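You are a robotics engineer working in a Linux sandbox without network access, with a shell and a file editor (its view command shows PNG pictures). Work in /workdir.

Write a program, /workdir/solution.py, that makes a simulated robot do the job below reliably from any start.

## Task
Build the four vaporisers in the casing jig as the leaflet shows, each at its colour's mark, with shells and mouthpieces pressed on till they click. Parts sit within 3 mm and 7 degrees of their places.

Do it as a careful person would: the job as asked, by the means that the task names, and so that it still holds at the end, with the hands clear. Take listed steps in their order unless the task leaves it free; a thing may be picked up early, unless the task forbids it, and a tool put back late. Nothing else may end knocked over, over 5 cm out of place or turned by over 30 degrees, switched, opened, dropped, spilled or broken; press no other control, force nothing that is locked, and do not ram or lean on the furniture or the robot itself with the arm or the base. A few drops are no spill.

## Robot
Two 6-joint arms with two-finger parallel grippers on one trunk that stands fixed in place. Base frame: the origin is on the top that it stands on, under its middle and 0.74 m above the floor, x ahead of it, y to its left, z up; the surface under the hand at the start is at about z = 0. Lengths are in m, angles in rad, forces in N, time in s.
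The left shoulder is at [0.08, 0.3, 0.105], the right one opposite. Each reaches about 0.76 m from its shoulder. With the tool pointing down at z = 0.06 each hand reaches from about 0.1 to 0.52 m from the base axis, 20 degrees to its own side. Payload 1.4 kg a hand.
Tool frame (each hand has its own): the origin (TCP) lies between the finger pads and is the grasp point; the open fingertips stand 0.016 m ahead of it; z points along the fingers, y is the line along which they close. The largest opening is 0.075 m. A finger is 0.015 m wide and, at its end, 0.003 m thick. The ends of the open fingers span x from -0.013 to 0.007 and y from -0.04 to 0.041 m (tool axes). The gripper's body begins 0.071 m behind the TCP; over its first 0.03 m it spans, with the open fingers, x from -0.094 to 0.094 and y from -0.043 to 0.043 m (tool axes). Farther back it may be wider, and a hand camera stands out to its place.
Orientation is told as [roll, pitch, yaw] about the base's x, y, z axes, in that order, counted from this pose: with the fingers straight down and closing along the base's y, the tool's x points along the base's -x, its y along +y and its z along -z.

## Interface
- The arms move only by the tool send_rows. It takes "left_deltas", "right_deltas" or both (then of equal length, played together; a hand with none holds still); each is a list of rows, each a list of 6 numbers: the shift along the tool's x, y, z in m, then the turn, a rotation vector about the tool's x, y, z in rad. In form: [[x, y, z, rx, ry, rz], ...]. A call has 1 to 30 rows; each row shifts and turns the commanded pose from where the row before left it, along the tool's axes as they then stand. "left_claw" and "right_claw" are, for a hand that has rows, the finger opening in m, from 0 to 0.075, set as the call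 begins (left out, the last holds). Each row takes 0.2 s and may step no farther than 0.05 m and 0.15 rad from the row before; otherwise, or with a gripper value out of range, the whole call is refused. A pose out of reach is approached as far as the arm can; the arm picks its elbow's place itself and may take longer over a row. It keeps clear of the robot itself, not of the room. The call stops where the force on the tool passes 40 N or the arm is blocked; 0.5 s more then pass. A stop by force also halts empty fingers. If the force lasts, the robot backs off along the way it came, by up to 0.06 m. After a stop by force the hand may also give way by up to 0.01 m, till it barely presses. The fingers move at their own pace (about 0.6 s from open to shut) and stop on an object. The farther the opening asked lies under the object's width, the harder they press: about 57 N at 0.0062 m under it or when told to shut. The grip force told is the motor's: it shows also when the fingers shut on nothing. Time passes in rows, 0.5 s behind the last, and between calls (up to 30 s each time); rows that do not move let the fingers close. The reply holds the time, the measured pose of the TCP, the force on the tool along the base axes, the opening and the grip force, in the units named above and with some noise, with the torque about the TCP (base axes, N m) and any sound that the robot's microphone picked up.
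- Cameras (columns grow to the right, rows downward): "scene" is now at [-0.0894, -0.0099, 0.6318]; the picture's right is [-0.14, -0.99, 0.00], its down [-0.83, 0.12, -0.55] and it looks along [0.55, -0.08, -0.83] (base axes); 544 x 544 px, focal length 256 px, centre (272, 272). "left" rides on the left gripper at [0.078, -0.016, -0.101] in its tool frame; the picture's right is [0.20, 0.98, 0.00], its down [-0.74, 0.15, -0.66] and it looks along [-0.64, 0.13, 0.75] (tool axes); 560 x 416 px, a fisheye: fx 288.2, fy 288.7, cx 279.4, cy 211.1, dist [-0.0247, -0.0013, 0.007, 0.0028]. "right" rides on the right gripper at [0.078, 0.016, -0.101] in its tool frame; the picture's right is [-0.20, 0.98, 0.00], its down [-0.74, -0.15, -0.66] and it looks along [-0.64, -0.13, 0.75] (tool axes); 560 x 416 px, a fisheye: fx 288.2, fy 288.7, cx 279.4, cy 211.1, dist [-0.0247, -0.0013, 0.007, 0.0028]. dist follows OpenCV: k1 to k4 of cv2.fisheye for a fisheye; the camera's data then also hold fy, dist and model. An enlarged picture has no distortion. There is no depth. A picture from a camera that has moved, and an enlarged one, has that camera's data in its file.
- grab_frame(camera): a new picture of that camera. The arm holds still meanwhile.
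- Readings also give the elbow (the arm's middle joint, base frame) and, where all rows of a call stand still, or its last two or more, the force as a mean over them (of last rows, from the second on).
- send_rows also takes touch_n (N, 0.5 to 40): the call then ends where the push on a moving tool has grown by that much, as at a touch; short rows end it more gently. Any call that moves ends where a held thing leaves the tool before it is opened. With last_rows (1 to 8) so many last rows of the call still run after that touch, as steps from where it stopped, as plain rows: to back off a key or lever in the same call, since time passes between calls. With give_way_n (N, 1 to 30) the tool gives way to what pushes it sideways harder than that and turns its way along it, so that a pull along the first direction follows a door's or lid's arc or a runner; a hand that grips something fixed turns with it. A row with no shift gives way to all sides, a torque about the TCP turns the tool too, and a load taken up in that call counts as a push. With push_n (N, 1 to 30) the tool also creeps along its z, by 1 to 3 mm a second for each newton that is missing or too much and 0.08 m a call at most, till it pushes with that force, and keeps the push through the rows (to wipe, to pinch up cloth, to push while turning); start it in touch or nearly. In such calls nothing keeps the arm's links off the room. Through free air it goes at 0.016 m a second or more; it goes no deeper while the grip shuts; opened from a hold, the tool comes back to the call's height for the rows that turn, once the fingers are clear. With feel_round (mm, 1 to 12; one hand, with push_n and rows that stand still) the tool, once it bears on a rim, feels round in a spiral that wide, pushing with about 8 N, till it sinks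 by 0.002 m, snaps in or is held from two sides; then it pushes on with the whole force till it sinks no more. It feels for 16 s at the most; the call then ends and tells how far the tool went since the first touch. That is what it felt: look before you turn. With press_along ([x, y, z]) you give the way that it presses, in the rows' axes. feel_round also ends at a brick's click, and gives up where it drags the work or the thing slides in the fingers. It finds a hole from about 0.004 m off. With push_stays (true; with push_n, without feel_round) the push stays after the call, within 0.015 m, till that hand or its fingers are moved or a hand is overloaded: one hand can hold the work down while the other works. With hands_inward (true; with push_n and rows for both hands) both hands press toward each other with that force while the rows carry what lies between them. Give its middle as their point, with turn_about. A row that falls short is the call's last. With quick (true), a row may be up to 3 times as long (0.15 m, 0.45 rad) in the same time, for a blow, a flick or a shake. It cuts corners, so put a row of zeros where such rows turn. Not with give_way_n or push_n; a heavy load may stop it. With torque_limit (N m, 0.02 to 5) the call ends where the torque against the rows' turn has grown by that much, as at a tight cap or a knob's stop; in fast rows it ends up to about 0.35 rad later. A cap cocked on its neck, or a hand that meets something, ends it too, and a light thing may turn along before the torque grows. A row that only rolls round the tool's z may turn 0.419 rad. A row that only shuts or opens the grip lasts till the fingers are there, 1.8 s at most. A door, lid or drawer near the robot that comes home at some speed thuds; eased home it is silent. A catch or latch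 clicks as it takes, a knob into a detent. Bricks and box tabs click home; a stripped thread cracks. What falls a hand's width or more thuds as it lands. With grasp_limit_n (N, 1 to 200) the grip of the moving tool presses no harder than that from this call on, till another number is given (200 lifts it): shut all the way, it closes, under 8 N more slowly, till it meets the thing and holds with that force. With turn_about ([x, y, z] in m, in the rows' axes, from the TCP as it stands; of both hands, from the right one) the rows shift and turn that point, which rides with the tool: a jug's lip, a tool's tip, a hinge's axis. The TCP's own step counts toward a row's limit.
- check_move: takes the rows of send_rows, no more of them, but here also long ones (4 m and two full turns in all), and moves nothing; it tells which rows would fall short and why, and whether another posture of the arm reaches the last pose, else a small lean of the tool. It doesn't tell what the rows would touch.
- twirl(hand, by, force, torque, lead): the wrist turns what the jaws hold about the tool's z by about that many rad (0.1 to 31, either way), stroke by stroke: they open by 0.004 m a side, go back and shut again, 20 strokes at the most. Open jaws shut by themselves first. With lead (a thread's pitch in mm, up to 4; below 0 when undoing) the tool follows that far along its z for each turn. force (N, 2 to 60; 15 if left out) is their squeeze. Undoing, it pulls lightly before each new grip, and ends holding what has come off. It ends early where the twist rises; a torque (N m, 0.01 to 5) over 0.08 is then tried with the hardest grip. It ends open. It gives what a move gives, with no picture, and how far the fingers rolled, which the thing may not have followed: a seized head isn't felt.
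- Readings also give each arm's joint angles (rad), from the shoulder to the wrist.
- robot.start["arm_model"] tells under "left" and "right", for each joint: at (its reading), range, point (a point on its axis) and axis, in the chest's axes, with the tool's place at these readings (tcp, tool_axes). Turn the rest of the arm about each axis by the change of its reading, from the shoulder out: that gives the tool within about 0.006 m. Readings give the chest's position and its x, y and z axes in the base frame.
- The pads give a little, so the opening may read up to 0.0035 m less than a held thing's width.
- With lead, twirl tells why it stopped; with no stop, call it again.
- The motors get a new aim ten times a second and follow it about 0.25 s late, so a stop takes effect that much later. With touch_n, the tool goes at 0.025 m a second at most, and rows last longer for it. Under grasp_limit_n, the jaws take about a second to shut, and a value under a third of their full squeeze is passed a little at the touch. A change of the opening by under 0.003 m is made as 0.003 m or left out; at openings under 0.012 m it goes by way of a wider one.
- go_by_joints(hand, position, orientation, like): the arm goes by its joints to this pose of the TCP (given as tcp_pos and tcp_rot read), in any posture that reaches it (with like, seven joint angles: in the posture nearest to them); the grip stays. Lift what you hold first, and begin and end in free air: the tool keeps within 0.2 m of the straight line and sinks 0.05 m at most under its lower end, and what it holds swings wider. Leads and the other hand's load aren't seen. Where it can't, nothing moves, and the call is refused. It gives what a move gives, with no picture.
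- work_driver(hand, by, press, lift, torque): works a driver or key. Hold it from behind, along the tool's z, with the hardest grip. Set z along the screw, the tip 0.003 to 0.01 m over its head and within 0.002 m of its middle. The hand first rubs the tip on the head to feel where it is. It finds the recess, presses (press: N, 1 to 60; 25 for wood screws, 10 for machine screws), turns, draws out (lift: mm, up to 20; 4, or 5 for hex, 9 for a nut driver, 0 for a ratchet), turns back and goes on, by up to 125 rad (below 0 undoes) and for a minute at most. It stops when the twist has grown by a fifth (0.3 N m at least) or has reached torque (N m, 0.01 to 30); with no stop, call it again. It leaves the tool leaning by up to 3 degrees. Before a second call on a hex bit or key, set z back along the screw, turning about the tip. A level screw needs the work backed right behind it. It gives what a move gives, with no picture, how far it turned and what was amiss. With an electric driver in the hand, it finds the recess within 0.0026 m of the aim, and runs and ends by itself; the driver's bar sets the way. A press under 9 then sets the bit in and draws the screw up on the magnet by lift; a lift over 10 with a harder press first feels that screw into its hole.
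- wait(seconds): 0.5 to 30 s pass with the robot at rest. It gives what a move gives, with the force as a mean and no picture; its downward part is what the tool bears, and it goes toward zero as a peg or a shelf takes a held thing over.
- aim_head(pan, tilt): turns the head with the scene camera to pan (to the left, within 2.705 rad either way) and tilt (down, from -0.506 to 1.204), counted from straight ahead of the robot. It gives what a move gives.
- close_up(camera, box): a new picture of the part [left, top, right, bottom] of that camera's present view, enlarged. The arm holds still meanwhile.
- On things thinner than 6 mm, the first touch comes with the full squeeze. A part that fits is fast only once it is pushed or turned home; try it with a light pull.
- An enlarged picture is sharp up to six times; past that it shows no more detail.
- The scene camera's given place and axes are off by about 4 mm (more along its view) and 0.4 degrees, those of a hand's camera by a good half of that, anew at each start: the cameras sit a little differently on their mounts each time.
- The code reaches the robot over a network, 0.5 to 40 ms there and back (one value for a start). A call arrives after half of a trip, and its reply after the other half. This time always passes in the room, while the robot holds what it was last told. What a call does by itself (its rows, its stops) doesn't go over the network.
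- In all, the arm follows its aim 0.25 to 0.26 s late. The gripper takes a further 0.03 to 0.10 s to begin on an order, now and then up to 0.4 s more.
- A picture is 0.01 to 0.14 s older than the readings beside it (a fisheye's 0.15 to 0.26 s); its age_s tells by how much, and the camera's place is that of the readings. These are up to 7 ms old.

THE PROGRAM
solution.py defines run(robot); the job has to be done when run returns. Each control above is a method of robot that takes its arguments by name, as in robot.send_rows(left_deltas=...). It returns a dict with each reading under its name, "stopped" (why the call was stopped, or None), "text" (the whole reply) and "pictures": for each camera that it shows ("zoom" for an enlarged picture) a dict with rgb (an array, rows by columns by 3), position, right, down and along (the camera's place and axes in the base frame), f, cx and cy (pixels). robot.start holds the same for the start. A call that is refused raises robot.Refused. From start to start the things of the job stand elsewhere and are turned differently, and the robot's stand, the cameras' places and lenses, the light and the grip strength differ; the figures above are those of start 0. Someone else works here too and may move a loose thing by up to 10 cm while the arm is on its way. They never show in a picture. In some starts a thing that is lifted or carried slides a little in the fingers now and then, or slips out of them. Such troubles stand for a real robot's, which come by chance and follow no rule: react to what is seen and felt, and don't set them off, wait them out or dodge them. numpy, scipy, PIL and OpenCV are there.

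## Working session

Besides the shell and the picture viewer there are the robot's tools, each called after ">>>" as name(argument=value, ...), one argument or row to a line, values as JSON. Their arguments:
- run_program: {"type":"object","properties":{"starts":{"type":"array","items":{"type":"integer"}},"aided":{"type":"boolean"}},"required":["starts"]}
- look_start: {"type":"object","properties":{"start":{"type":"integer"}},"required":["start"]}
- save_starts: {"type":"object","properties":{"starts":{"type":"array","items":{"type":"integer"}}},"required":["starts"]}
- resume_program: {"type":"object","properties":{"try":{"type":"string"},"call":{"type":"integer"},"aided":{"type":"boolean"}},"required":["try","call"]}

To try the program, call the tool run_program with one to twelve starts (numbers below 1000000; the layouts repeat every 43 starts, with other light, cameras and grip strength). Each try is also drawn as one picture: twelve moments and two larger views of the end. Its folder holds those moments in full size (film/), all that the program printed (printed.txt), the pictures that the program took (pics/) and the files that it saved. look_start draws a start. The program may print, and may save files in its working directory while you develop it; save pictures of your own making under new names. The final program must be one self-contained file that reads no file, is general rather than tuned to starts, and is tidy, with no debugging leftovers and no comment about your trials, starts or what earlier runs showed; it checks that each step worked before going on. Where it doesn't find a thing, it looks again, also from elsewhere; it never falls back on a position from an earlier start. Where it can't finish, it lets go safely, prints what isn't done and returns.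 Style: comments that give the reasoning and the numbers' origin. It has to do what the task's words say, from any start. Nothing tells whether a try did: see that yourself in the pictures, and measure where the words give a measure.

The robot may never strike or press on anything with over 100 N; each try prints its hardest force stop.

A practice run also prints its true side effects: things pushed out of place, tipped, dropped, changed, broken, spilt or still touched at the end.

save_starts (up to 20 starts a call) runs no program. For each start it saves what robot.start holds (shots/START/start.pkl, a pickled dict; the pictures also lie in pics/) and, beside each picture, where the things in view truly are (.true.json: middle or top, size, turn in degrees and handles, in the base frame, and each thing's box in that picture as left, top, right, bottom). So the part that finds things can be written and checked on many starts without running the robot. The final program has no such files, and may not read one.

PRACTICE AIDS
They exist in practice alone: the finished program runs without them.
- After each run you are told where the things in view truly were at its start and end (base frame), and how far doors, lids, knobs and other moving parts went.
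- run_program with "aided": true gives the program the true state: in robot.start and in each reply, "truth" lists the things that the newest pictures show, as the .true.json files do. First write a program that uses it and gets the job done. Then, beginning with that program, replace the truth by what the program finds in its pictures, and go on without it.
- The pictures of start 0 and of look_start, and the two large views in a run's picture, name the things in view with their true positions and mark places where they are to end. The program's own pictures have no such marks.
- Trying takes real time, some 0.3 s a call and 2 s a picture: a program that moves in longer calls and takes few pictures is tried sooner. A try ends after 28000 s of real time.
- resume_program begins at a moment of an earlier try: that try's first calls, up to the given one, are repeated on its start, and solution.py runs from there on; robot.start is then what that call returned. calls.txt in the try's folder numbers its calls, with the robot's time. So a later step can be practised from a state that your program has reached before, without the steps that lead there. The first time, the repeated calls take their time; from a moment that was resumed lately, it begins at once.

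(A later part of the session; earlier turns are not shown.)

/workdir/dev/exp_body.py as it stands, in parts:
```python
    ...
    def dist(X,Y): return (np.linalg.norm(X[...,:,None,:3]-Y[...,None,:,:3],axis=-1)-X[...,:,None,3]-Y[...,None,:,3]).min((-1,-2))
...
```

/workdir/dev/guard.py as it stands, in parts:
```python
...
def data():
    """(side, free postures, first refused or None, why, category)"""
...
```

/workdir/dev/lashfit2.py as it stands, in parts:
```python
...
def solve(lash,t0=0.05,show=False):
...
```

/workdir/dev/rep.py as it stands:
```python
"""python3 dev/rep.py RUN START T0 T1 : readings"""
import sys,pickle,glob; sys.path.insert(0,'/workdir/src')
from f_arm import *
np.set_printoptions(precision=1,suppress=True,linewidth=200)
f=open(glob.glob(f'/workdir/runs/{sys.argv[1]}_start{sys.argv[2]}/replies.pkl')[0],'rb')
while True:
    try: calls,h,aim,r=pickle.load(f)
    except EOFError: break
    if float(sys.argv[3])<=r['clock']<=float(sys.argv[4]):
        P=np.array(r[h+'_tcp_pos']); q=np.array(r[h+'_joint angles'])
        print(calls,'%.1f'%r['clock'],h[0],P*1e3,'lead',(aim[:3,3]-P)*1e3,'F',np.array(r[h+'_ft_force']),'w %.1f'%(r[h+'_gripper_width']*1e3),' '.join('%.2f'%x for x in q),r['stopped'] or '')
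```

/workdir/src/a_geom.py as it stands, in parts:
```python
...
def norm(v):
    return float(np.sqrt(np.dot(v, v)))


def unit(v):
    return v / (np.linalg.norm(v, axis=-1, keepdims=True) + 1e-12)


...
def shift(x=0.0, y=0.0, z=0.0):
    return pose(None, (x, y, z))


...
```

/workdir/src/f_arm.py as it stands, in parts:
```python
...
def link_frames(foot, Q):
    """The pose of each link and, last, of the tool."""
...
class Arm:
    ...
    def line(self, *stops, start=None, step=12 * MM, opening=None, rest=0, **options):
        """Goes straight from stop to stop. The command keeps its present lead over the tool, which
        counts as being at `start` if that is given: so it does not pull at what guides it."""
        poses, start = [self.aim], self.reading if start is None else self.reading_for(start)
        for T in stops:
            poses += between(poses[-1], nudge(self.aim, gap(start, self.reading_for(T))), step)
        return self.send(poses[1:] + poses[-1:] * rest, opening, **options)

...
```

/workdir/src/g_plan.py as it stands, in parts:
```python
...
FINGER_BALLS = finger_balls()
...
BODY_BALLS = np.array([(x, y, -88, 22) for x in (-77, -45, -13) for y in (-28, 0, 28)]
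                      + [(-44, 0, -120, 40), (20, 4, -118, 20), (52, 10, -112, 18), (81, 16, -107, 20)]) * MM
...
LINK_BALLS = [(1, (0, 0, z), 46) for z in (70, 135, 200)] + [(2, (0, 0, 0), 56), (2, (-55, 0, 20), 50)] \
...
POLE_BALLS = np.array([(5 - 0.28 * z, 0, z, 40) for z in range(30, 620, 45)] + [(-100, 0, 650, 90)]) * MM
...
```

```bash
cd /workdir; cat src/j_job.py; cat dev/guard.py; ls dev
```

```text
from i_hands import *  # DEV


# ---------------------------------------------------------------------------
# The job: what to do next, and what to do when that goes wrong.
# ---------------------------------------------------------------------------
class Job(Hands):
    TRIES = 12  # so many troubles with one nest, and it is left as it is
    PATIENCE = 40  # the same for the whole job
    ROUNDS = 400  # a job without troubles takes about 70

    def __init__(self, robot):
        super().__init__(robot)
        self.move, self.nest = None, None  # the move under way, and the nest that it is made for
        self.checked = None  # the step at which stock was last taken; None after a trouble
        self.fumbles = 0  # troubles with the part that is now in the hand

    def step(self):
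        """The first of the leaflet's steps that is not done, and the nests that still need it."""
        nests = [nest for nest in self.nests if nest.kind and nest.troubles < self.TRIES]
        nests = [nest for nest in nests if nest in dev.choose(self)]  # DEV
        step = min((len(nest.parts) for nest in nests), default=len(STEPS))
        return step, [nest for nest in nests if len(nest.parts) == step]

    def take_stock(self):
        """Finds out anew where everything is."""
        view, screens = self.survey()
        for nest in self.nests:
            if nest.doubtful or any(nest.takes(part) and part.last_seen is not None
                                    and norm((part.last_seen - nest.T[:3, 3])[:2]) < 0.04 for part in self.missing()):
                self.inspect(nest)
        sought = self.missing()
        patches = self.search(view, screens, 0.75, sought)
        for part in sought:
            if part.T is not None and any(t.shape is part.shape and norm(t.middle - part.middle) < 10 * MM for t in self.misread):
                patches.append(part.middle)
                part.T = None
        dev.scene(view, self.parts, screens)  # DEV
        for arm in self.arms:
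            if not arm.calibrated:
                self.calibrate(arm)
        step, nests = self.step()
        needed = any(nest.takes(part) for nest in nests for part in self.missing())
        if self.missing():
            self.scout(view, screens, patches, 10 if needed else 5 * bool(nests))
        self.checked = step
        dev.checkpoint("stock", self)  # DEV

    def planner(self, part, width=0.0):
        return Planner(self.arms, self.things(), part, self.zone, width)

    def in_the_way(self, nest, part):
        """Whether another loose part is where this one has to come down."""
        seat, kind = nest.seats(part.kind)[0], part.kind
        points = np.vstack([apply(shift(z=z) @ seat, part.shape.points[::5]) for z in np.linspace(0, kind.rise + HOVER, 5)])
        others = [other for other in self.loose() if other is not part]
        return room_among(others, np.c_[points, np.zeros(len(points))]).min() < 2 * MM

    def seats_for(self, part):
        return next(nest for nest in self.nests if part.paint in (nest.colour, WHITE)).seats(part.kind)

    def choose(self, nests):
        """The best move for one of these nests. Where there is none, one that makes room."""
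        options, crowded = [], []
        for nest in nests:
            for part in [part for part in self.loose() if nest.takes(part)]:
                planner, seat = self.planner(part), nest.begun(part)
                if seat is not None:
                    move = planner.straight_in(planner.builds([seat]))
                    move.begun = True
                else:
                    move = Move() if self.in_the_way(nest, part) else planner.to_seat(nest.seats(part.kind))
                if np.isfinite(move.cost):
                    options.append((move.cost + 0.3 * (move.arm is not self.out), move, nest))
                else:
                    crowded.append((nest, part, nest.T[:3, 3] if planner.can_pick() else part.middle))
            if options and not nest.kind.coloured:  # any of the like parts will do for any nest
                break
        if options:
            return min(options, key=lambda option: option[0])[1:]
        for reach in (0.06, 0.11):
            for nest, part, spot in crowded:
                for other in sorted(self.loose(), key=lambda other: norm((other.middle - spot)[:2])):
                    if other is not part and norm((other.middle - spot)[:2]) < reach + other.shape.radius:
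                        move = self.planner(other).aside(self.seats_for(other), [part.middle, nest.T[:3, 3]])
                        if np.isfinite(move.cost):
                            return move, nest
        for nest in nests:
            nest.troubles += 3
        raise Trouble(f"no {nests[0].kind.name} that is still needed can be {'gripped' if crowded else 'found'}")

    def deliver(self):
        """Brings the held part to where it was meant for. If it has slid, that is planned anew;
        after a trouble it is set down, so that stock can be taken."""
        arm, part, nest = self.move.arm, self.move.part, self.nest
        if self.fumbles > 3:
            return self.abandon(arm)
        if self.fumbles or self.shifted(self.move):
            planner, move = self.planner(part, self.move.width), Move()
            if nest.takes(part) and not self.fumbles and not self.in_the_way(nest, part):
                move = planner.to_seat(nest.seats(part.kind))
            if np.isinf(move.cost):
                move = planner.aside(self.seats_for(part), [nest.T[:3, 3]])
            # Failing all else, it goes back to where it was taken from.
            self.move = move if np.isfinite(move.cost) else Move(0, planner, arm, -1, part.T, 3 * MM, part.T)
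            dev.move(self.move, "REPLAN")  # DEV
        if self.move.rest is None:
            self.build_in(self.move, nest)
        else:
            self.set_down(self.move)

    def advance(self):
        """Does the next thing that there is to do; False when nothing is left."""
        if self.out and self.out.held:
            self.deliver()
            return True
        self.unfold()
        self.move, self.nest, self.fumbles = None, None, 0
        step, nests = self.step()
        if step != self.checked:
            self.take_stock()
        elif nests:
            self.move, self.nest = self.choose(nests)
            dev.move(self.move, "MOVE")  # DEV
            self.take(self.move)
        else:
            return False
        return True

    def work(self):
        troubles = 0
        for _ in range(self.ROUNDS):
            try:
                if troubles > self.PATIENCE or not self.advance():
                    return
            except (Trouble, self.robot.Refused, ValueError, cv2.error) as trouble:
                dev.trouble(trouble, self)  # DEV
                print(f"Looking again: {trouble}.")
                troubles, self.checked = troubles + 1, None
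                if self.move:
                    self.fumbles += 1
                    self.nest.troubles += 1
                    ways = [self.move.G, HALF_TURN @ self.move.G][:1 + self.move.part.kind.symmetric]
                    self.move.part.failed += [(self.move.arm, G) for G in ways]

    def close(self):
        """Leaves the hands empty and clear, and tells what is not done."""
        for _ in range(3):
            try:
                if self.out and self.out.held:
                    self.abandon(self.out)
                self.park()
            except (Trouble, self.robot.Refused) as trouble:
                print(f"While parking: {trouble}.")
        undone = [f"{COLOURS[nest.colour]} from its {nest.kind.name} on" for nest in self.nests if nest.kind]
        if not self.nests:
            print("Not done: the jig was not found.")
        else:
            print(f"Not done: {'; '.join(undone)}." if undone else "All four vaporisers are built.")


def run(robot):
    job = Job(robot)
    job.work()
    job.close()
import sys,pickle,re,glob,collections; sys.path[:0]=['/workdir/dev','/workdir/src']
from g_plan import *
np.set_printoptions(precision=2,suppress=True,linewidth=200)
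class A: pass
def arm_(side):
    a=A(); a.foot=shift(.06,.3*side,.105); a.side=side; return a
def data():
    """(side, free postures, first refused or None, why, category)"""
    out=[]
    for f in sorted(glob.glob('/workdir/runs/020_start*/body.pkl'))+sorted(glob.glob('/workdir/runs/017_start*/body.pkl')):
        for h,W,t,*c in pickle.load(open(f,'rb')):
            if t.startswith('REF'): continue
            m=re.search(r'\(row (\d+): ([a-zA-Z \']+)',t); k=int(m.group(1))-1 if m else len(W)
            if k<7 and c: 
                if k>0: out.append((1 if h=='left' else -1,W[:k],None,'early',c[0]))
                continue
            out.append((1 if h=='left' else -1,W[max(0,k-8):k],W[k] if m else None,m.group(2) if m else '',c[0] if c else 9))
    return out
if __name__=='__main__':
    D=data(); print(collections.Counter((d[4],d[3]) for d in D))
    # carve: mirror everything to the left side; own foot and the other's foot separately
    for name,ysign in (('own',1),('other',-1)):
        pts=[]
        for side,F,bad,why,c in D:
            B=arm_balls(arm_(side),F[-4:],hand_balls(0.04,side))[:,(7 if ysign>0 else 0):].reshape(-1,4)*[1,side*ysign,1,1]
            pts.append(B[(np.abs(B[:,0]-0.06)<0.16)&(np.abs(B[:,1]-0.3)<0.22)&(B[:,2]<0.3)])
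        B=np.vstack(pts); print(name,len(B))
        xs,ys,zs=np.arange(-0.06,0.18,0.004),np.arange(0.1,0.5,0.004),np.arange(0,0.24,0.004)
        V=np.zeros((len(xs),len(ys),len(zs)),bool)
        for x,y,z,r in B:
            r=max(r,0.003); i,j,k=[np.flatnonzero(np.abs(a-c)<=r) for a,c in ((xs,x),(ys,y),(zs,z))]
            if len(i) and len(j) and len(k): V[np.ix_(i,j,k)]|=((xs[i]-x)[:,None,None]**2+(ys[j]-y)[None,:,None]**2+(zs[k]-z)[None,None]**2)<=r*r
        ims=[]
        for z in (0.012,0.024,0.036,0.048,0.06,0.08,0.1,0.12,0.14,0.18):
            im=cv2.resize((V[::-1,::-1,int(round(z/0.004))]*200+30).astype('u1'),None,fx=3,fy=3,interpolation=0); im=cv2.cvtColor(im,cv2.COLOR_GRAY2BGR)
            def px(x,y): return int((0.5-y)/0.004*3),int((0.18-x)/0.004*3)
            cv2.rectangle(im,px(0.096,0.402),px(0.024,0.198),(0,0,255)); cv2.putText(im,'%s z%.0f'%(name,z*1e3),(2,14),0,0.5,(255,0,0)); ims.append(im)
        cv2.imwrite(f'/tmp/{name}.png',np.vstack([np.hstack(ims[:5]),np.hstack(ims[5:])]))
    cv2.imwrite('/tmp/m.png',np.vstack([cv2.imread('/tmp/own.png'),cv2.imread('/tmp/other.png')]))
__pycache__
body.py
builtcore.py
calfit.py
cfg.py
detfeat.py
dettest.py
ed.py
exp.py
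exp_body.py
exp_go.py
exp_lean.py
exp_mouth.py
exp_servo.py
exp_stiff.py
fits.py
guard.py
handsearch.py
heldset.py
heldtest.py
hyst.py
jigfit.py
kin.py
lashfit.py
lashfit2.py
mkobs.py
models.py
mos.py
obs.py
partfit.py
plantest.py
reachmap.py
refit.py
rep.py
scn.py
servo.py
shapefit.py
stats.py
stub.py
viz.py
why.py
```

```bash
cd /workdir; cat dev/exp_body.py; export OMP_NUM_THREADS=1 OPENBLAS_NUM_THREADS=1; python3 - <<'E'
import sys; sys.path[:0]=['/workdir/dev','/workdir/src']
from guard import *
D=data(); print(collections.Counter((d[4],d[3]) for d in D))
E
cat src/b_shape.py
```

```text
from j_job import *
import pickle,time
def run(robot):
    job=Job(robot); job.unfold(); rng=np.random.default_rng(dev.start_number())
    k=dev.start_number()%2; arm=job.arms[k]; other=job.arms[1-k]
    for a in job.arms: a.errors[:]=0
    n=len(LINK_BALLS); hand=hand_balls(0.04,arm.side); hand=hand[np.r_[0:98:3,98:len(hand)]]
    plate=Shape([block(MIXED,0,55,90,220),block(MIXED,0,150,100,110)],spacing=1)
    own=[Thing('',plate,shift(*arm.read_foot[:2,3]))]; oth=[Thing('',plate,shift(*other.read_foot[:2,3]))]
    parked=arm_balls(other,PARKED,BODY_BALLS)
    def dist(X,Y): return (np.linalg.norm(X[...,:,None,:3]-Y[...,None,:,:3],axis=-1)-X[...,:,None,3]-Y[...,None,:,3]).min((-1,-2))
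    def clear(Q):
        B=arm_balls(arm,Q,hand)
        return np.stack([room_among(own,B[:,n-3:]).min(1),dist(B[:,n-3:],B[:,:3]),dist(B,POLE_BALLS)-0.015,np.minimum(room_among(oth,B).min(1),dist(B,parked))-0.005],1),(B[...,2]-B[...,3]).min(1)
    out=[]; t0=time.time(); start=joints_for(arm.read_foot,arm.aim)
    while time.time()-t0<420:
        Q=rng.uniform(LOWEST,HIGHEST,(12000,6)); T=link_frames(arm.read_foot,Q)[-1]; P=T[:,:3,3]
        Q=Q[(P[:,2]>0.005)&(P[:,2]<0.14)&(P[:,0]>-0.05)&(T[:,2,2]<0.0)][:500]
        c,floor=clear(Q); cat=c.argmin(1)
        for which,quota in enumerate((12,4,4,4)):
            for q in Q[(cat==which)&(c.min(1)<-0.025)&(c.min(1)>-0.06)&(floor>-0.01)][:quota]:
                S=np.clip(q+unit(rng.normal(size=(40,6)))/REACH*0.075,LOWEST,HIGHEST); cs,fs=clear(S)
                good=np.flatnonzero((cs.min(1)>0.012)&(fs>-0.01))
                for s in S[good[:3]]:
                    lead=np.linspace(start,s,15)
                    if clear(lead)[0].min()<0.010: continue
                    W=np.vstack([np.linspace(start,s,7)[1:],np.linspace(s,q,25)[1:]])
                    try: text=robot.check_move(**arm.rows(link_frames(arm.read_foot,W)[-1]))['text']
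                    except robot.Refused as e: text='REFUSED '+str(e)
                    out.append((arm.hand,W,text,which)); break
    pickle.dump(out,open('body.pkl','wb')); print(len(out),np.bincount([o[3] for o in out]))
Counter({(0, "the arm would meet the robot's body"): 867, (3, 'the arm would meet the other arm'): 640, (9, "the arm would meet the robot's body"): 618, (2, "the arm would meet the robot's body"): 407, (9, ''): 296, (1, "the arm would meet the robot's body"): 280, (3, "the arm would meet the robot's body"): 90, (0, ''): 66, (9, 'the arm would meet the other arm'): 66, (2, ''): 57, (3, ''): 23, (0, 'early'): 9, (3, 'early'): 6, (1, 'early'): 3, (2, 'the arm would meet the other arm'): 1})
from a_geom import *  # DEV


# ---------------------------------------------------------------------------
# Shapes: every thing is a union of painted convex pieces.
# ---------------------------------------------------------------------------
BENCH, RED, YELLOW, BLUE, PURPLE, WHITE, BLACK, MIXED, LIGHT = range(9)
COLOURS = {RED: "red", YELLOW: "yellow", BLUE: "blue", PURPLE: "purple"}


def ring(z, length, width, radius=0.0, x=0.0, y=0.0):
    """Corner points (m) of a rounded rectangle given in mm."""
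    arc = np.linspace(0, np.pi / 2, 7 if radius > 4.5 else 4 if radius > 0 else 1)
    points = []
    for k, (sx, sy) in enumerate(((1, 1), (-1, 1), (-1, -1), (1, -1))):
        for a in arc + k * np.pi / 2:
            points.append((x + sx * (length / 2 - radius) + radius * np.cos(a),
                           y + sy * (width / 2 - radius) + radius * np.sin(a), z))
    return np.array(points) * MM


def along_edges(A, B, spacing):
    """Evenly spaced points on the segments A-B, with the index of each one's segment."""
    counts = np.maximum(1, np.round(np.linalg.norm(B - A, axis=1) / spacing)).astype(int)
    index = np.repeat(np.arange(len(A)), counts)
    part = np.concatenate([(np.arange(n) + 0.5) / n for n in counts])[:, None]
    return A[index] + part * (B - A)[index], index


class Piece:
    """The convex hull of some points. A rough piece fills space, but its edges are not sought."""

    def __init__(self, paint, *points, dark=False, rough=False):
        self.paint, self.dark, self.rough = paint, dark, rough
        hull = ConvexHull(np.vstack(points))
        self.corners = hull.points[hull.vertices]
        self.middle, self.span = self.corners.mean(0), (self.corners[:, 2].min(), self.corners[:, 2].max())
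        self.planes = np.unique(hull.equations.round(6), axis=0)
        normals = hull.equations[:, :3]
        edges = [(*np.delete(hull.simplices[i], k), i, j)
                 for i, row in enumerate(hull.neighbors) for k, j in enumerate(row)
                 if i < j and normals[i] @ normals[j] < 0.9995]
        a, b, i, j = np.array(edges).T
        self.edges = hull.points[a], hull.points[b], normals[i], normals[j]

    def scaled(self, scale):
        piece = Piece(self.paint, self.corners * scale, dark=self.dark, rough=self.rough)
        a, b, n1, n2 = self.edges
        piece.edges = a * scale, b * scale, unit(n1 / scale), unit(n2 / scale)
        return piece


class Shape:
    """Pieces, and points on their edges that a picture can be searched for."""

    def __init__(self, pieces, spacing=2 * MM):
        self.pieces = pieces
        self.corners = np.vstack([p.corners for p in pieces])
        self.low, self.high = self.corners.min(0), self.corners.max(0)
        self.centre = (self.low + self.high) / 2
        self.radius = np.linalg.norm(self.corners - self.centre, axis=1).max()
        A, B, n1, n2 = (np.vstack(column) for column in zip(*(p.edges for p in pieces)))
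        self.points, i = along_edges(A, B, spacing)
        self.tangents, self.n1, self.n2 = unit(B - A)[i], n1[i], n2[i]
        self.crease = np.abs((self.n1 * self.n2).sum(1) - 0.9) > 0.0999
        self.exact = np.repeat([not p.rough for p in pieces], [len(p.edges[0]) for p in pieces])[i]
        self.planes = np.vstack([p.planes for p in pieces])
        self.first = np.cumsum([0] + [len(p.planes) for p in pieces[:-1]])
        self.paints = np.array([p.paint for p in pieces])

    def hit(self, T, rays):
        """Depth and piece where rays from the origin first meet the shape at pose T."""
        eye = inv(T)[:3, 3]
        slope = (rays @ T[:3, :3] @ self.planes[:, :3].T).astype(np.float32)
        height = (self.planes[:, :3] @ eye + self.planes[:, 3]).astype(np.float32)
        t = -height / np.where(np.abs(slope) < 1e-9, np.float32(1e-9), slope)
        enter = np.maximum.reduceat(np.where(slope < 0, t, -np.inf), self.first, axis=1)
        leave = np.minimum.reduceat(np.where(slope >= 0, t, np.inf), self.first, axis=1)
        enter[(enter > leave) | (enter < 0)] = np.inf
        nearest = enter.argmin(1)
        return enter[np.arange(len(rays)), nearest], nearest

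    def distance(self, P):
        """Signed distance of points from the shape; a little too small beside corners."""
        heights = P @ self.planes[:, :3].T + self.planes[:, 3]
        return np.maximum.reduceat(heights, self.first, axis=1).min(1)


def block(paint, z0, z1, *outline, rough=False, **place):
    return Piece(paint, ring(z0, *outline, **place), ring(z1, *outline, **place), rough=rough)


def filler(z0, z1, *outline, **place):
    return block(MIXED, z0, z1, *outline, rough=True, **place)


def hollow(paint, z, *outline, facing=1, deep=0.0):
    """The mouth of a hollow in a face at height z: a dark film, with its edge `deep` down a chamfer."""
    piece = Piece(paint, ring(z - 0.03, *outline), ring(z + 0.03, *outline), dark=True)
    edge = ring(z - facing * deep, *outline)
    normal = np.tile(facing * UP, (len(edge), 1))
    piece.edges = edge, np.roll(edge, 1, 0), normal, normal
    return piece
```

```bash
cd /workdir; export OMP_NUM_THREADS=1 OPENBLAS_NUM_THREADS=1; cat > dev/guardfit.py <<'E'
import sys; sys.path[:0]=['/workdir/dev','/workdir/src']
from guard import *
D=[d for d in data()]
# boundary samples
rows=[]
for side,F,bad,why,c in D:
    if bad is not None and len(F): 
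        step=norm((bad-F[-1])*REACH)
        if step<0.012: rows.append((side,(bad+F[-1])/2,0,c,why))
        else: rows.append((side,F[-1],1,c,why)); rows.append((side,bad,-1,c,why))
    elif len(F): rows.append((side,F[-1],1,c,why))
side=np.array([r[0] for r in rows]); Q=np.array([r[1] for r in rows]); lab=np.array([r[2] for r in rows]); cat=np.array([r[3] for r in rows])
print(len(rows),np.bincount(lab+1))
feet={s:shift(.06,.3*s,.105) for s in (1,-1)}
def frames(s,q): return [np.broadcast_to(feet[s],q.shape[:-1]+(4,4))]+link_frames(feet[s],q)   # 0 foot, 1..6 links, 7 tool
FR=np.zeros((len(Q),17,4,4))
for s in (1,-1):
    m=side==s
    FR[m,:8]=np.stack(frames(s,Q[m]),1); FR[m,8:16]=np.stack(frames(-s,PARKED[None]),1); 
FR[:,16]=np.eye(4)
def model(extra=True):
    B=[]  # frame, x,y,z,r, free?, mirror y, name
    for y in (-70,-35,0,35,70): B.append((0,0,y,-65,35,1,0,'plate'))
    B+=[(0,0,0,-40,45,1,0,'foot'),(1,10,0,0,50,1,0,'turret')]
    B+=[(l+1,*at,r,1,0,'L%d'%l) for l,at,r in LINK_BALLS]
    B+=[(7,*(b/MM),1,1,'body') for b in BODY_BALLS]
    for sg in (1,-1): B+=[(7,b[0]/MM,sg*(b[1]/MM+20),b[2]/MM,b[3]/MM,0,0,'finger') for b in FINGER_BALLS[[0,3,9,13,19,23,24,26,28,29,31,33,34,36,38,39,41,44,48]]]
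    B+=[(16,*(b/MM),2,0,'pole') for b in POLE_BALLS]
    return B
def world(P,fr,mir,other=False):
    f=np.where(fr==16,16,fr+8*other); p=np.broadcast_to(P[:,:3],(len(Q),)+P[:,:3].shape).copy()
    p[:,:,1]*=np.where(mir[None]>0,(side*(1 if other else -1))[:,None],1)
    T=FR[:,f]; return np.einsum('nbij,nbj->nbi',T[...,:3,:3],p)+T[...,:3,3],T[...,:3,:3]
def evaluate(B,P):
    fr=np.array([b[0] for b in B]); mir=np.array([b[6] for b in B]); nm=np.array([b[7] for b in B])
    W,R=world(P,fr,mir); O,RO=world(P,fr,mir,True)
    root=np.flatnonzero(fr<=2); tip=np.flatnonzero((fr>=4)&(fr<16)); mov=np.flatnonzero((fr>=2)&(fr<16)); pole=np.flatnonzero(fr==16); oth=np.flatnonzero((fr<16)&(nm!='finger'))
    best=np.full(len(Q),np.inf); I=np.zeros(len(Q),int); J=I.copy(); K=I.copy(); N=np.zeros((len(Q),3))
    for k,(a,b,V) in enumerate(((tip,root,W),(mov,pole,W),(mov,oth,O))):
        d=W[:,a,None]-V[:,None,b]; L=np.linalg.norm(d,axis=-1); dist=(L-P[a,3][:,None]-P[b,3]).reshape(len(Q),-1)
        m=dist.argmin(1); v=dist[np.arange(len(Q)),m]; u=v<best; i,j=m//len(b),m%len(b)
        best[u]=v[u]; I[u]=a[i[u]]; J[u]=b[j[u]]; K[u]=k; N[u]=unit(d[np.arange(len(Q)),i,j])[u]
    n=np.arange(len(Q)); Jac=np.zeros((len(Q),len(B),4))
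    gi=np.einsum('ni,nij->nj',N,R[n,I]); gi[:,1]*=np.where(mir[I]>0,-side,1)
    gj=-np.einsum('ni,nij->nj',N,np.where((K==2)[:,None,None],RO[n,J],R[n,J])); gj[:,1]*=np.where(mir[J]>0,np.where(K==2,side,-side),1)
    np.add.at(Jac,(n,I),np.c_[gi,-np.ones(len(Q))]); np.add.at(Jac,(n,J),np.c_[gj,-np.ones(len(Q))])
    return best,Jac.reshape(len(Q),-1),I,J,K,nm
def report(B,P,margin=0):
    d,_,I,J,K,nm=evaluate(B,P); d=d-margin
    g=collections.defaultdict(list)
    for n in np.flatnonzero(lab==0): g[(K[n],nm[J[n]] if K[n]<2 else 'other '+('foot' if B[J[n]][0]<=1 else 'arm'),nm[I[n]]+(' cam' if nm[I[n]]=='body' and P[I[n],0]>0.01 else ''))].append(d[n]/MM)
    for k in sorted(g):
        if len(g[k])>=8: print(k[1:],len(g[k]),np.percentile(g[k],[2,16,50,84,98]).round(1))
    print('all',np.percentile(d[lab==0]/MM,[0.5,2,16,50,84,98,99.5]).round(1),'free',np.percentile(d[lab==1]/MM,[1,10]).round(1))
def fit(B,P0,sd,iters=25):
    P=P0.copy(); margin=0.005
    for it in range(iters):
        d,Jac,*_=evaluate(B,P); r=d-margin; act=(lab==0)|((lab==1)&(r<0))|((lab==-1)&(r>0))
        w=act/(0.002**2+r**2*0.3); Jac=np.c_[Jac,-np.ones(len(Q))]
        prior=np.r_[1/sd.ravel()**2,1/0.01**2]; x=np.r_[(P-P0).ravel(),margin-0.005]
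        H=Jac.T@(Jac*w[:,None])+np.diag(prior); s=np.linalg.solve(H+np.eye(len(H))*2e4,-(Jac.T@(w*r)+prior*x))
        P+=s[:-1].reshape(P.shape); margin+=s[-1]
    return P,margin
if __name__=='__main__':
    B=model(); P0=np.array([b[1:5] for b in B])*MM
    report(B,P0)
    sd=np.array([[1e-5]*4 if b[5]==0 else [0.006]*4 for b in B])
    P,margin=fit(B,P0,sd); print('margin',margin); report(B,P,margin)
    for b,p in zip(B,P):
        if b[5]: print(b[7],b[0],np.array(b[1:5]).round(),(p/MM).round())
E
time python3 dev/guardfit.py
```

```text
4095 [ 666 2303 1126]
(np.str_('L1'), 'body cam') 284 [-18.7 -14.8  -9.   -0.6   5.8]
(np.str_('foot'), 'body cam') 19 [-5.1 -4.   0.1  2.9  4.8]
(np.str_('plate'), 'body') 17 [-11.5  -4.9   0.    8.   10.1]
(np.str_('plate'), 'body cam') 218 [-18.1  -7.2  -0.4   5.1   9.3]
(np.str_('plate'), 'finger') 110 [-6.6  3.1  7.  10.1 12.6]
(np.str_('turret'), 'L4') 26 [-17.1 -14.8 -11.6  -5.9   1.3]
(np.str_('turret'), 'body') 58 [-8.7 -5.  -0.3  5.6  9.9]
(np.str_('turret'), 'body cam') 348 [-8.2 -4.3  0.6  5.5  8.9]
(np.str_('turret'), 'finger') 75 [-1.4  2.8  5.6  8.7 10.4]
(np.str_('pole'), 'L3') 31 [-16.6 -14.7 -10.9  -5.    6.2]
(np.str_('pole'), 'L4') 14 [-19.9 -13.6  -6.8  -0.4   5.1]
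(np.str_('pole'), 'body') 39 [-18.7 -12.7  -5.3   4.7  10.4]
(np.str_('pole'), 'body cam') 128 [-31.2 -16.3  -6.    5.6  16.2]
(np.str_('pole'), 'finger') 187 [-12.9  -5.9   0.8  10.6  17.6]
('other arm', 'L3') 36 [-21.6 -16.9 -10.9  -1.3   1.7]
('other arm', 'L4') 19 [-28.4 -25.4 -14.4  -2.9   3. ]
('other arm', 'body') 24 [-17.2  -9.8  -2.8   5.3   7.2]
('other arm', 'body cam') 42 [-21.4 -14.5  -9.3   0.2  10.8]
('other arm', 'finger') 77 [-12.   -8.4  -1.7   3.6  10.1]
('other foot', 'L3') 34 [-8.1 -4.9 -0.2  4.8  9. ]
('other foot', 'L4') 43 [-15.  -11.5  -4.4   0.8   3.5]
('other foot', 'body') 54 [-10.1  -4.9   1.6   6.6   9.7]
('other foot', 'body cam') 131 [-7.1 -0.   3.8  7.8 10.3]
('other foot', 'finger') 273 [ 0.8  3.3  6.3  8.9 11.5]
all [-25.3 -18.4  -9.2   0.5   7.   11.9  16.4] free [-22.2 -11.7]
margin -0.004026194897045221
(np.str_('L1'), 'body cam') 300 [-6.7 -2.6  0.1  2.7  5. ]
(np.str_('foot'), 'body cam') 23 [-5.  -1.9 -0.   2.8  4.6]
(np.str_('plate'), 'body') 22 [-5.2 -3.7 -1.   1.2  3.2]
(np.str_('plate'), 'body cam') 200 [-18.4  -7.7  -0.8   2.6   6.6]
(np.str_('plate'), 'finger') 124 [-11.   -3.2   0.5   3.4   6.5]
(np.str_('turret'), 'L4') 12 [-1.   0.   1.5  2.5  4.4]
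(np.str_('turret'), 'body') 67 [-4.6 -2.9  0.   2.5  4. ]
(np.str_('turret'), 'body cam') 317 [-6.2 -3.2 -0.6  2.5  5. ]
(np.str_('turret'), 'finger') 93 [-4.3 -2.4  0.4  2.6  4.6]
(np.str_('pole'), 'L3') 21 [-3.3 -1.3 -0.1  1.   3.2]
(np.str_('pole'), 'L4') 17 [-2.4 -1.2  1.5  2.9  3.4]
(np.str_('pole'), 'body') 51 [-4.1 -1.6 -0.1  2.5  4. ]
(np.str_('pole'), 'body cam') 124 [-5.  -3.1 -0.1  2.2  3.8]
(np.str_('pole'), 'finger') 189 [-4.8 -2.3 -0.   2.5  4.7]
('other arm', 'L3') 23 [-2.6 -2.1 -0.3  3.5  7.4]
('other arm', 'L4') 22 [-5.3 -4.3 -1.8  0.4  3.3]
('other arm', 'body') 27 [-4.1 -2.5 -0.   2.8  6. ]
('other arm', 'body cam') 51 [-3.4 -1.6  0.6  4.8  9.7]
('other arm', 'finger') 89 [-3.4 -1.9 -0.4  1.9  4.3]
('other foot', 'L3') 21 [-10.   -2.7  -0.1   2.7   6.1]
('other foot', 'L4') 41 [-4.2 -2.6 -0.7  2.8  3.8]
('other foot', 'body') 79 [-4.5 -1.9  0.3  2.6  4.1]
('other foot', 'body cam') 125 [-4.6 -1.4  0.9  3.5  6.6]
('other foot', 'finger') 255 [-4.2 -2.  -0.1  1.8  5.3]
all [-15.4  -8.2  -2.7  -0.    2.6   5.6   7.1] free [-7.1 -0.2]
plate 0 [  0 -70 -65  35] [  1. -71. -70.  46.]
plate 0 [  0 -35 -65  35] [  5. -42. -59.  38.]
plate 0 [  0   0 -65  35] [ -0.  -0. -65.  35.]
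plate 0 [  0  35 -65  35] [ -4.  37. -57.  43.]
plate 0 [  0  70 -65  35] [  1.  70. -68.  46.]
foot 0 [  0   0 -40  45] [ -2.   1. -48.  51.]
turret 1 [10  0  0 50] [16.  0. -3. 56.]
L1 2 [ 0  0 70 46] [ 2.  0. 42. 48.]
L1 2 [  0   0 135  46] [ -3.   1. 107.  43.]
L1 2 [  0   0 200  46] [  5.  -1. 196.  47.]
L2 3 [ 0  0  0 56] [ 3.  2.  8. 62.]
L2 3 [-55   0  20  50] [-55.   0.  20.  50.]
L2 3 [-60   0  90  46] [-59.   2.  88.  44.]
L2 3 [-60   0 165  46] [-63.   3. 164.  38.]
L3 4 [ 0  0  0 50] [-4. -1.  5. 49.]
L3 4 [-40   0  70  45] [-70.  -1.  76.  28.]
L4 5 [ 0  0 10 45] [-1. -1. -5. 29.]
body 7 [-77. -28. -88.  22.] [-69. -21. -72.  23.]
body 7 [-77.   0. -88.  22.] [-74.   0. -99.  20.]
body 7 [-77.  28. -88.  22.] [-79.  27. -70.  19.]
body 7 [-45. -28. -88.  22.] [-47. -24. -86.  17.]
body 7 [-45.   0. -88.  22.] [-45.   0. -88.  22.]
body 7 [-45.  28. -88.  22.] [-45.  24. -82.  16.]
body 7 [-13. -28. -88.  22.] [-11. -29. -76.  17.]
body 7 [-13.   0. -88.  22.] [-13.   0. -88.  22.]
body 7 [-13.  28. -88.  22.] [ -5.  28. -61.  19.]
body 7 [ -44.    0. -120.   40.] [ -44.   -1. -116.   30.]
body 7 [  20.    4. -118.   20.] [  21.    4. -109.    9.]
body 7 [  52.   10. -112.   18.] [  41.    9. -110.    9.]
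body 7 [  81.   16. -107.   20.] [  85.   18. -110.   14.]
pole 16 [-3.  0. 30. 40.] [ 2.  1. 21. 57.]
pole 16 [-16.   0.  75.  40.] [-0.  0. 81. 37.]
pole 16 [-29.   0. 120.  40.] [-13.   1. 130.  25.]
pole 16 [-41.   0. 165.  40.] [-26.   1. 167.  26.]
pole 16 [-54.   0. 210.  40.] [-45.   1. 209.  29.]
pole 16 [-66.   0. 255.  40.] [-60.   0. 255.  29.]
pole 16 [-79.   0. 300.  40.] [-85.   1. 299.  34.]
pole 16 [-92.   0. 345.  40.] [-96.   0. 342.  35.]
pole 16 [-104.    0.  390.   40.] [-113.    1.  389.   31.]
pole 16 [-117.    0.  435.   40.] [-117.    0.  435.   40.]
pole 16 [-129.    0.  480.   40.] [-129.    0.  480.   40.]
pole 16 [-142.    0.  525.   40.] [-142.    0.  525.   40.]
pole 16 [-155.    0.  570.   40.] [-155.   -2.  570.   38.]
pole 16 [-167.    0.  615.   40.] [-167.    0.  615.   40.]
pole 16 [-100.    0.  650.   90.] [-99.  -1. 651.  89.]
real	0m30.561s
user	0m21.198s
sys	0m9.242s
```

```bash
cd /workdir; export OMP_NUM_THREADS=1 OPENBLAS_NUM_THREADS=1; cat > /tmp/g2.py <<'E'
import sys; sys.path[:0]=['/workdir/dev','/workdir/src']
from guardfit import *
B=model(); P0=np.array([b[1:5] for b in B])*MM
sd=np.array([[1e-5]*4 if b[5]==0 else [0.006]*4 for b in B])
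P,margin=fit(B,P0,sd,15)
d,_,I,J,K,nm=evaluate(B,P)
fr=np.array([b[0] for b in B]); mir=np.array([b[6] for b in B])
W,R=world(P,fr,mir)
im=np.full((900,1500,3),255,np.uint8)
for n in np.flatnonzero((lab==0)&((nm[J]=='plate')|(nm[J]=='foot')|(nm[J]=='turret'))&(nm[I]!='L3')&(nm[I]!='L4')):
    s=side[n]*(1 if K[n]==0 else -1); c=W[n,I[n]]-[.06,.3*s,0]; r=P[I[n],3]+margin
    col=(0,0,255) if nm[I[n]]=='finger' else (255,0,0)
    ctr=P[J[n],:3]+[0,0,.105] if nm[J[n]]!='turret' else (FR[n,1+8*(K[n]==2)]@np.r_[P[J[n],:3],1])[:3]-[.06,.3*s,0]
    p=(c+unit(ctr-c)*r)/MM
    if abs(p[1])>45: cv2.circle(im,(int(250+3*p[0]),int(440-3*p[2])),2,col,-1)
    cv2.circle(im,(int(1000+3*p[1]),int(440-3*p[2])),2,col,-1)
    if p[2]<65: cv2.circle(im,(int(1000+3*p[1]),int(680-3*p[0])),2,col,-1)
cv2.line(im,(0,440),(1500,440),(0,0,0)); cv2.rectangle(im,(1000-306,680-108),(1306,788),(0,160,0))
cv2.imwrite('/tmp/m.png',im)
E
python3 /tmp/g2.py; python3 dev/rep.py 019 18 0 100000 | grep -n -i -E "body|stopp|force on" | head
```

```text
4095 [ 666 2303 1126]
573:847 1058.5 r [ 130.3 -511.8   54.8] lead [ 14.4  23.9 -32.5] F [ 1.2 -0.2 12.8] w 36.6 -1.56 -0.66 0.00 2.69 0.51 0.96 -0.89 stopped in row 3 (right hand): the force on the tool passed its limit at 46 N (the readings are from after the stop) (hand on the robot's body); the commanded pose is now the measured one
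574:848 1059.5 r [ 129.  -512.7   54.1] lead [ 12.4  18.2 -10.9] F [ 0.9  0.4 13.3] w 36.6 -1.55 -0.66 0.00 2.69 0.50 0.97 -0.88 stopped in row 3 (right hand): the force on the tool passed its limit at 45 N (the readings are from after the stop) (hand on the robot's body); the commanded pose is now the measured one
575:849 1060.4 r [ 125.5 -514.1   51.1] lead [ 14.6  17.2 -23.1] F [ 2.  -0.6  2.2] w 36.6 -1.55 -0.66 0.00 2.70 0.48 1.00 -0.86 stopped in row 3 (right hand): the force on the tool passed its limit at 69 N (the readings are from after the stop) (hand on the robot's body); the commanded pose is now the measured one
576:850 1061.5 r [ 123.8 -515.7   52.4] lead [ 16.3  18.8 -24.4] F [ 1.5 -0.5 12.4] w 36.6 -1.55 -0.66 0.00 2.70 0.48 1.01 -0.87 stopped in row 3 (right hand): the force on the tool passed its limit at 45 N (the readings are from after the stop) (hand on the robot's body); the commanded pose is now the measured one
577:851 1062.4 r [ 121.4 -517.1   51.1] lead [ 18.7  20.2 -23.1] F [ 4.3 -2.   8. ] w 36.6 -1.55 -0.66 0.00 2.70 0.47 1.02 -0.85 stopped in row 3 (right hand): the force on the tool passed its limit at 63 N (the readings are from after the stop) (hand on the robot's body); the commanded pose is now the measured one
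```

View /tmp/m.png

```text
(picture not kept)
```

```bash
cd /workdir; export OMP_NUM_THREADS=1 OPENBLAS_NUM_THREADS=1; cat > dev/guardfit2.py <<'E'
import sys; sys.path[:0]=['/workdir/dev','/workdir/src']
from guardfit import *
B=[]; cols=[]; sds=[]
def add(balls,ties,name,mir=0,sd=8):
    """balls: (frame,x,y,z,r); ties: list of per-ball (4,) weights"""
    i0=len(B)
    for b in balls: B.append((*b,1,mir,name))
    for t in ties: cols.append((i0,np.array(t,float).reshape(len(balls),4))); sds.append(sd*MM)
E4=np.eye(4)
def one(b,name,axes=(0,2,3),mir=0,sd=8): add([b],[E4[a] for a in axes],name,mir,sd)
def pair(b,name,sd=8): add([b,(b[0],b[1],-b[2],b[3],b[4])],[[E4[0]]*2,[E4[1],-E4[1]],[E4[2]]*2,[E4[3]]*2],name,0,sd)
ys=np.linspace(-1,1,7)
add([(0,0,70*y,-68,42) for y in ys],[[E4[0]]*7,[E4[1]*y for y in ys],[E4[2]]*7,[E4[3]]*7],'plate')
one((0,0,0,-45,46),'foot',(2,3)); pair((1,16,8,-3,48),'turret')
for z in (45,100,155,210): one((2,0,0,z,42),'L1')
one((3,0,0,0,52),'L2');one((3,-55,0,20,46),'L2');one((3,-60,0,90,40),'L2');one((3,-60,0,165,36),'L2')
one((4,-4,0,5,45),'L3'); one((4,-62,0,74,30),'L3'); one((4,-50,0,35,25),'L3'); one((5,0,0,-3,28),'L4')
pair((7,-75,24,-74,20),'body'); pair((7,-45,24,-82,18),'body'); pair((7,-10,26,-72,18),'body')
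one((7,-74,0,-97,20),'body');one((7,-13,0,-92,20),'body');one((7,-44,0,-116,30),'body');
for b in ((20,4,-109,10),(45,9,-110,10),(66,13,-110,10),(85,10,-110,12),(85,26,-110,12)): one((7,*b),'body',(0,1,2,3),1)
for sg in (1,-1): B+=[(7,b[0]/MM,sg*(b[1]/MM+20),b[2]/MM,b[3]/MM,0,0,'finger') for b in FINGER_BALLS[[0,3,9,13,19,23,24,26,28,29,31,33,34,36,38,39,41,43,44,48]]]
one((16,2,0,21,53),'pole')
zs=np.arange(65,620,35); add([(16,22-0.335*z,0,z,28) for z in zs],[[E4[0]]*len(zs),[E4[0]*(z-250)/300 for z in zs],[E4[3]]*len(zs)],'pole')
one((16,-100,0,650,90),'pole')
P0=np.array([b[1:5] for b in B])*MM
A=np.zeros((len(B),4,len(cols)))
for k,(i0,t) in enumerate(cols): A[i0:i0+len(t),:,k]=t
A=A.reshape(-1,len(cols)); x=np.zeros(len(cols)); prior=1/np.array(sds)**2
for it in range(40):
    P=P0+(A@x).reshape(P0.shape); r,Jac,*_=evaluate(B,P); act=(lab==0)|((lab==1)&(r<0))|((lab==-1)&(r>0))
    w=act/(0.002**2+r**2*0.2)*np.where(r>0,1.5,1); Jac=Jac@A
    x+=np.linalg.solve(Jac.T@(Jac*w[:,None])+np.diag(prior)+np.eye(len(x))*1e4,-(Jac.T@(w*r)+prior*x))
report(B,P)
d,_,I,J,K,nm=evaluate(B,P); used=np.bincount(np.r_[I[lab==0],J[lab==0]],minlength=len(B))
for b,p,u in zip(B,P,used):
    if b[5]: print(b[7],b[0],np.array(b[1:5]).round(),(p/MM).round(),u)
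E
time python3 dev/guardfit2.py | sed 's/np.str_//g'
```

```text
4095 [ 666 2303 1126]
(('L1'), 'body cam') 293 [-7.2 -2.6 -0.3  1.7  4.7]
(('plate'), 'body') 22 [-6.3 -4.9 -1.6  1.7  2.8]
(('plate'), 'body cam') 210 [-19.3  -8.9  -2.1   2.1   6. ]
(('plate'), 'finger') 119 [-12.9  -4.   -0.1   3.3   6.5]
(('turret'), 'body') 84 [-8.6 -4.8 -1.9  1.1  2.3]
(('turret'), 'body cam') 328 [-8.3 -5.  -2.1  0.8  2.9]
(('turret'), 'finger') 94 [-6.  -3.6 -1.1  1.2  3.6]
(('pole'), 'L3') 21 [-4.2 -1.7 -0.2  1.9  3.2]
(('pole'), 'L4') 17 [-6.5 -3.4  1.   2.4  6.3]
(('pole'), 'body') 48 [-5.7 -3.7 -0.1  3.9  9.8]
(('pole'), 'body cam') 125 [-8.2 -3.9 -1.2  2.2  7.3]
(('pole'), 'finger') 191 [-6.7 -3.9 -1.1  2.8  7.5]
('other arm', 'L3') 22 [-2.9 -2.1 -0.8  1.6  2.4]
('other arm', 'L4') 23 [-5.4 -4.3 -2.3 -0.2  2.6]
('other arm', 'body') 19 [-4.6 -3.1 -0.5  2.4  5.4]
('other arm', 'body cam') 49 [-4.4 -2.3  0.4  2.9  7.3]
('other arm', 'finger') 95 [-4.8 -2.4 -1.   1.3  3.8]
('other foot', 'L3') 20 [-15.5  -4.   -2.1   0.1   2.8]
('other foot', 'L4') 41 [-6.3 -4.5 -1.   1.1  2.6]
('other foot', 'body') 70 [-7.  -3.8 -1.6  1.5  3.1]
('other foot', 'body cam') 124 [-5.8 -2.7 -0.3  2.5  5.6]
('other foot', 'finger') 271 [-5.9 -3.8 -1.3  1.4  4.1]
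all [-18.2  -9.3  -4.1  -1.1   1.7   5.7   7.8] free [-9.  -1.1]
plate 0 [  0. -70. -68.  42.] [  1. -72. -66.  41.] 177
plate 0 [  0. -47. -68.  42.] [  1. -48. -66.  41.] 25
plate 0 [  0. -23. -68.  42.] [  1. -24. -66.  41.] 13
plate 0 [  0.   0. -68.  42.] [  1.   0. -66.  41.] 6
plate 0 [  0.  23. -68.  42.] [  1.  24. -66.  41.] 20
plate 0 [  0.  47. -68.  42.] [  1.  48. -66.  41.] 19
plate 0 [  0.  70. -68.  42.] [  1.  72. -66.  41.] 174
foot 0 [  0   0 -45  46] [  0.   0. -52.  44.] 10
turret 1 [16  8 -3 48] [13.  1. -4. 55.] 506
turret 1 [16 -8 -3 48] [13. -1. -4. 55.] 448
L1 2 [ 0  0 45 42] [ 0.  0. 41. 46.] 361
L1 2 [  0   0 100  42] [ 1.  0. 97. 35.] 116
L1 2 [  0   0 155  42] [ -4.   0. 142.  42.] 22
L1 2 [  0   0 210  42] [  2.   0. 212.  50.] 2
L2 3 [ 0  0  0 52] [ 0.  0.  2. 50.] 0
L2 3 [-55   0  20  46] [-55.   0.  20.  46.] 0
L2 3 [-60   0  90  40] [-56.   0.  92.  45.] 1
L2 3 [-60   0 165  36] [-58.   0. 165.  38.] 1
L3 4 [-4  0  5 45] [-3.  0.  6. 50.] 14
L3 4 [-62   0  74  30] [-75.   0.  80.  26.] 49
L3 4 [-50   0  35  25] [-51.   0.  35.  28.] 1
L4 5 [ 0  0 -3 28] [-3.  0. -7. 29.] 87
body 7 [-75  24 -74  20] [-79.  28. -69.  18.] 55
body 7 [-75 -24 -74  20] [-79. -28. -69.  18.] 58
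body 7 [-45  24 -82  18] [-44.  29. -72.  16.] 7
body 7 [-45 -24 -82  18] [-44. -29. -72.  16.] 8
body 7 [-10  26 -72  18] [ -4.  33. -68.  14.] 32
body 7 [-10 -26 -72  18] [ -4. -33. -68.  14.] 39
body 7 [-74   0 -97  20] [ -73.    0. -102.   20.] 24
body 7 [-13   0 -92  20] [-13.   0. -92.  20.] 0
body 7 [ -44    0 -116   30] [ -41.    0. -135.   27.] 21
body 7 [  20    4 -109   10] [  23.    3. -111.    6.] 4
body 7 [  45    9 -110   10] [  39.   10. -116.    6.] 16
body 7 [  66   13 -110   10] [  76.    1. -112.   -1.] 39
body 7 [  85   10 -110   12] [  84.   18. -110.   14.] 886
body 7 [  85   26 -110   12] [  90.   26. -112.    6.] 189
pole 16 [ 2  0 21 53] [-2.  0. 22. 56.] 99
pole 16 [ 0.  0. 65. 28.] [13.  0. 65. 24.] 37
pole 16 [-12.   0. 100.  28.] [ -1.   0. 100.  24.] 101
pole 16 [-23.   0. 135.  28.] [-15.   0. 135.  24.] 91
pole 16 [-35.   0. 170.  28.] [-29.   0. 170.  24.] 38
pole 16 [-47.   0. 205.  28.] [-43.   0. 205.  24.] 27
pole 16 [-58.   0. 240.  28.] [-57.   0. 240.  24.] 8
pole 16 [-70.   0. 275.  28.] [-71.   0. 275.  24.] 2
pole 16 [-82.   0. 310.  28.] [-85.   0. 310.  24.] 1
pole 16 [-94.   0. 345.  28.] [-99.   0. 345.  24.] 0
pole 16 [-105.    0.  380.   28.] [-113.    0.  380.   24.] 0
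pole 16 [-117.    0.  415.   28.] [-127.    0.  415.   24.] 0
pole 16 [-129.    0.  450.   28.] [-141.    0.  450.   24.] 0
pole 16 [-140.    0.  485.   28.] [-155.    0.  485.   24.] 0
pole 16 [-152.    0.  520.   28.] [-169.    0.  520.   24.] 0
pole 16 [-164.    0.  555.   28.] [-183.    0.  555.   24.] 0
pole 16 [-176.    0.  590.   28.] [-197.    0.  590.   24.] 0
pole 16 [-100    0  650   90] [-96.   0. 653.  82.] 0
real	0m55.243s
user	0m39.137s
sys	0m15.639s
```

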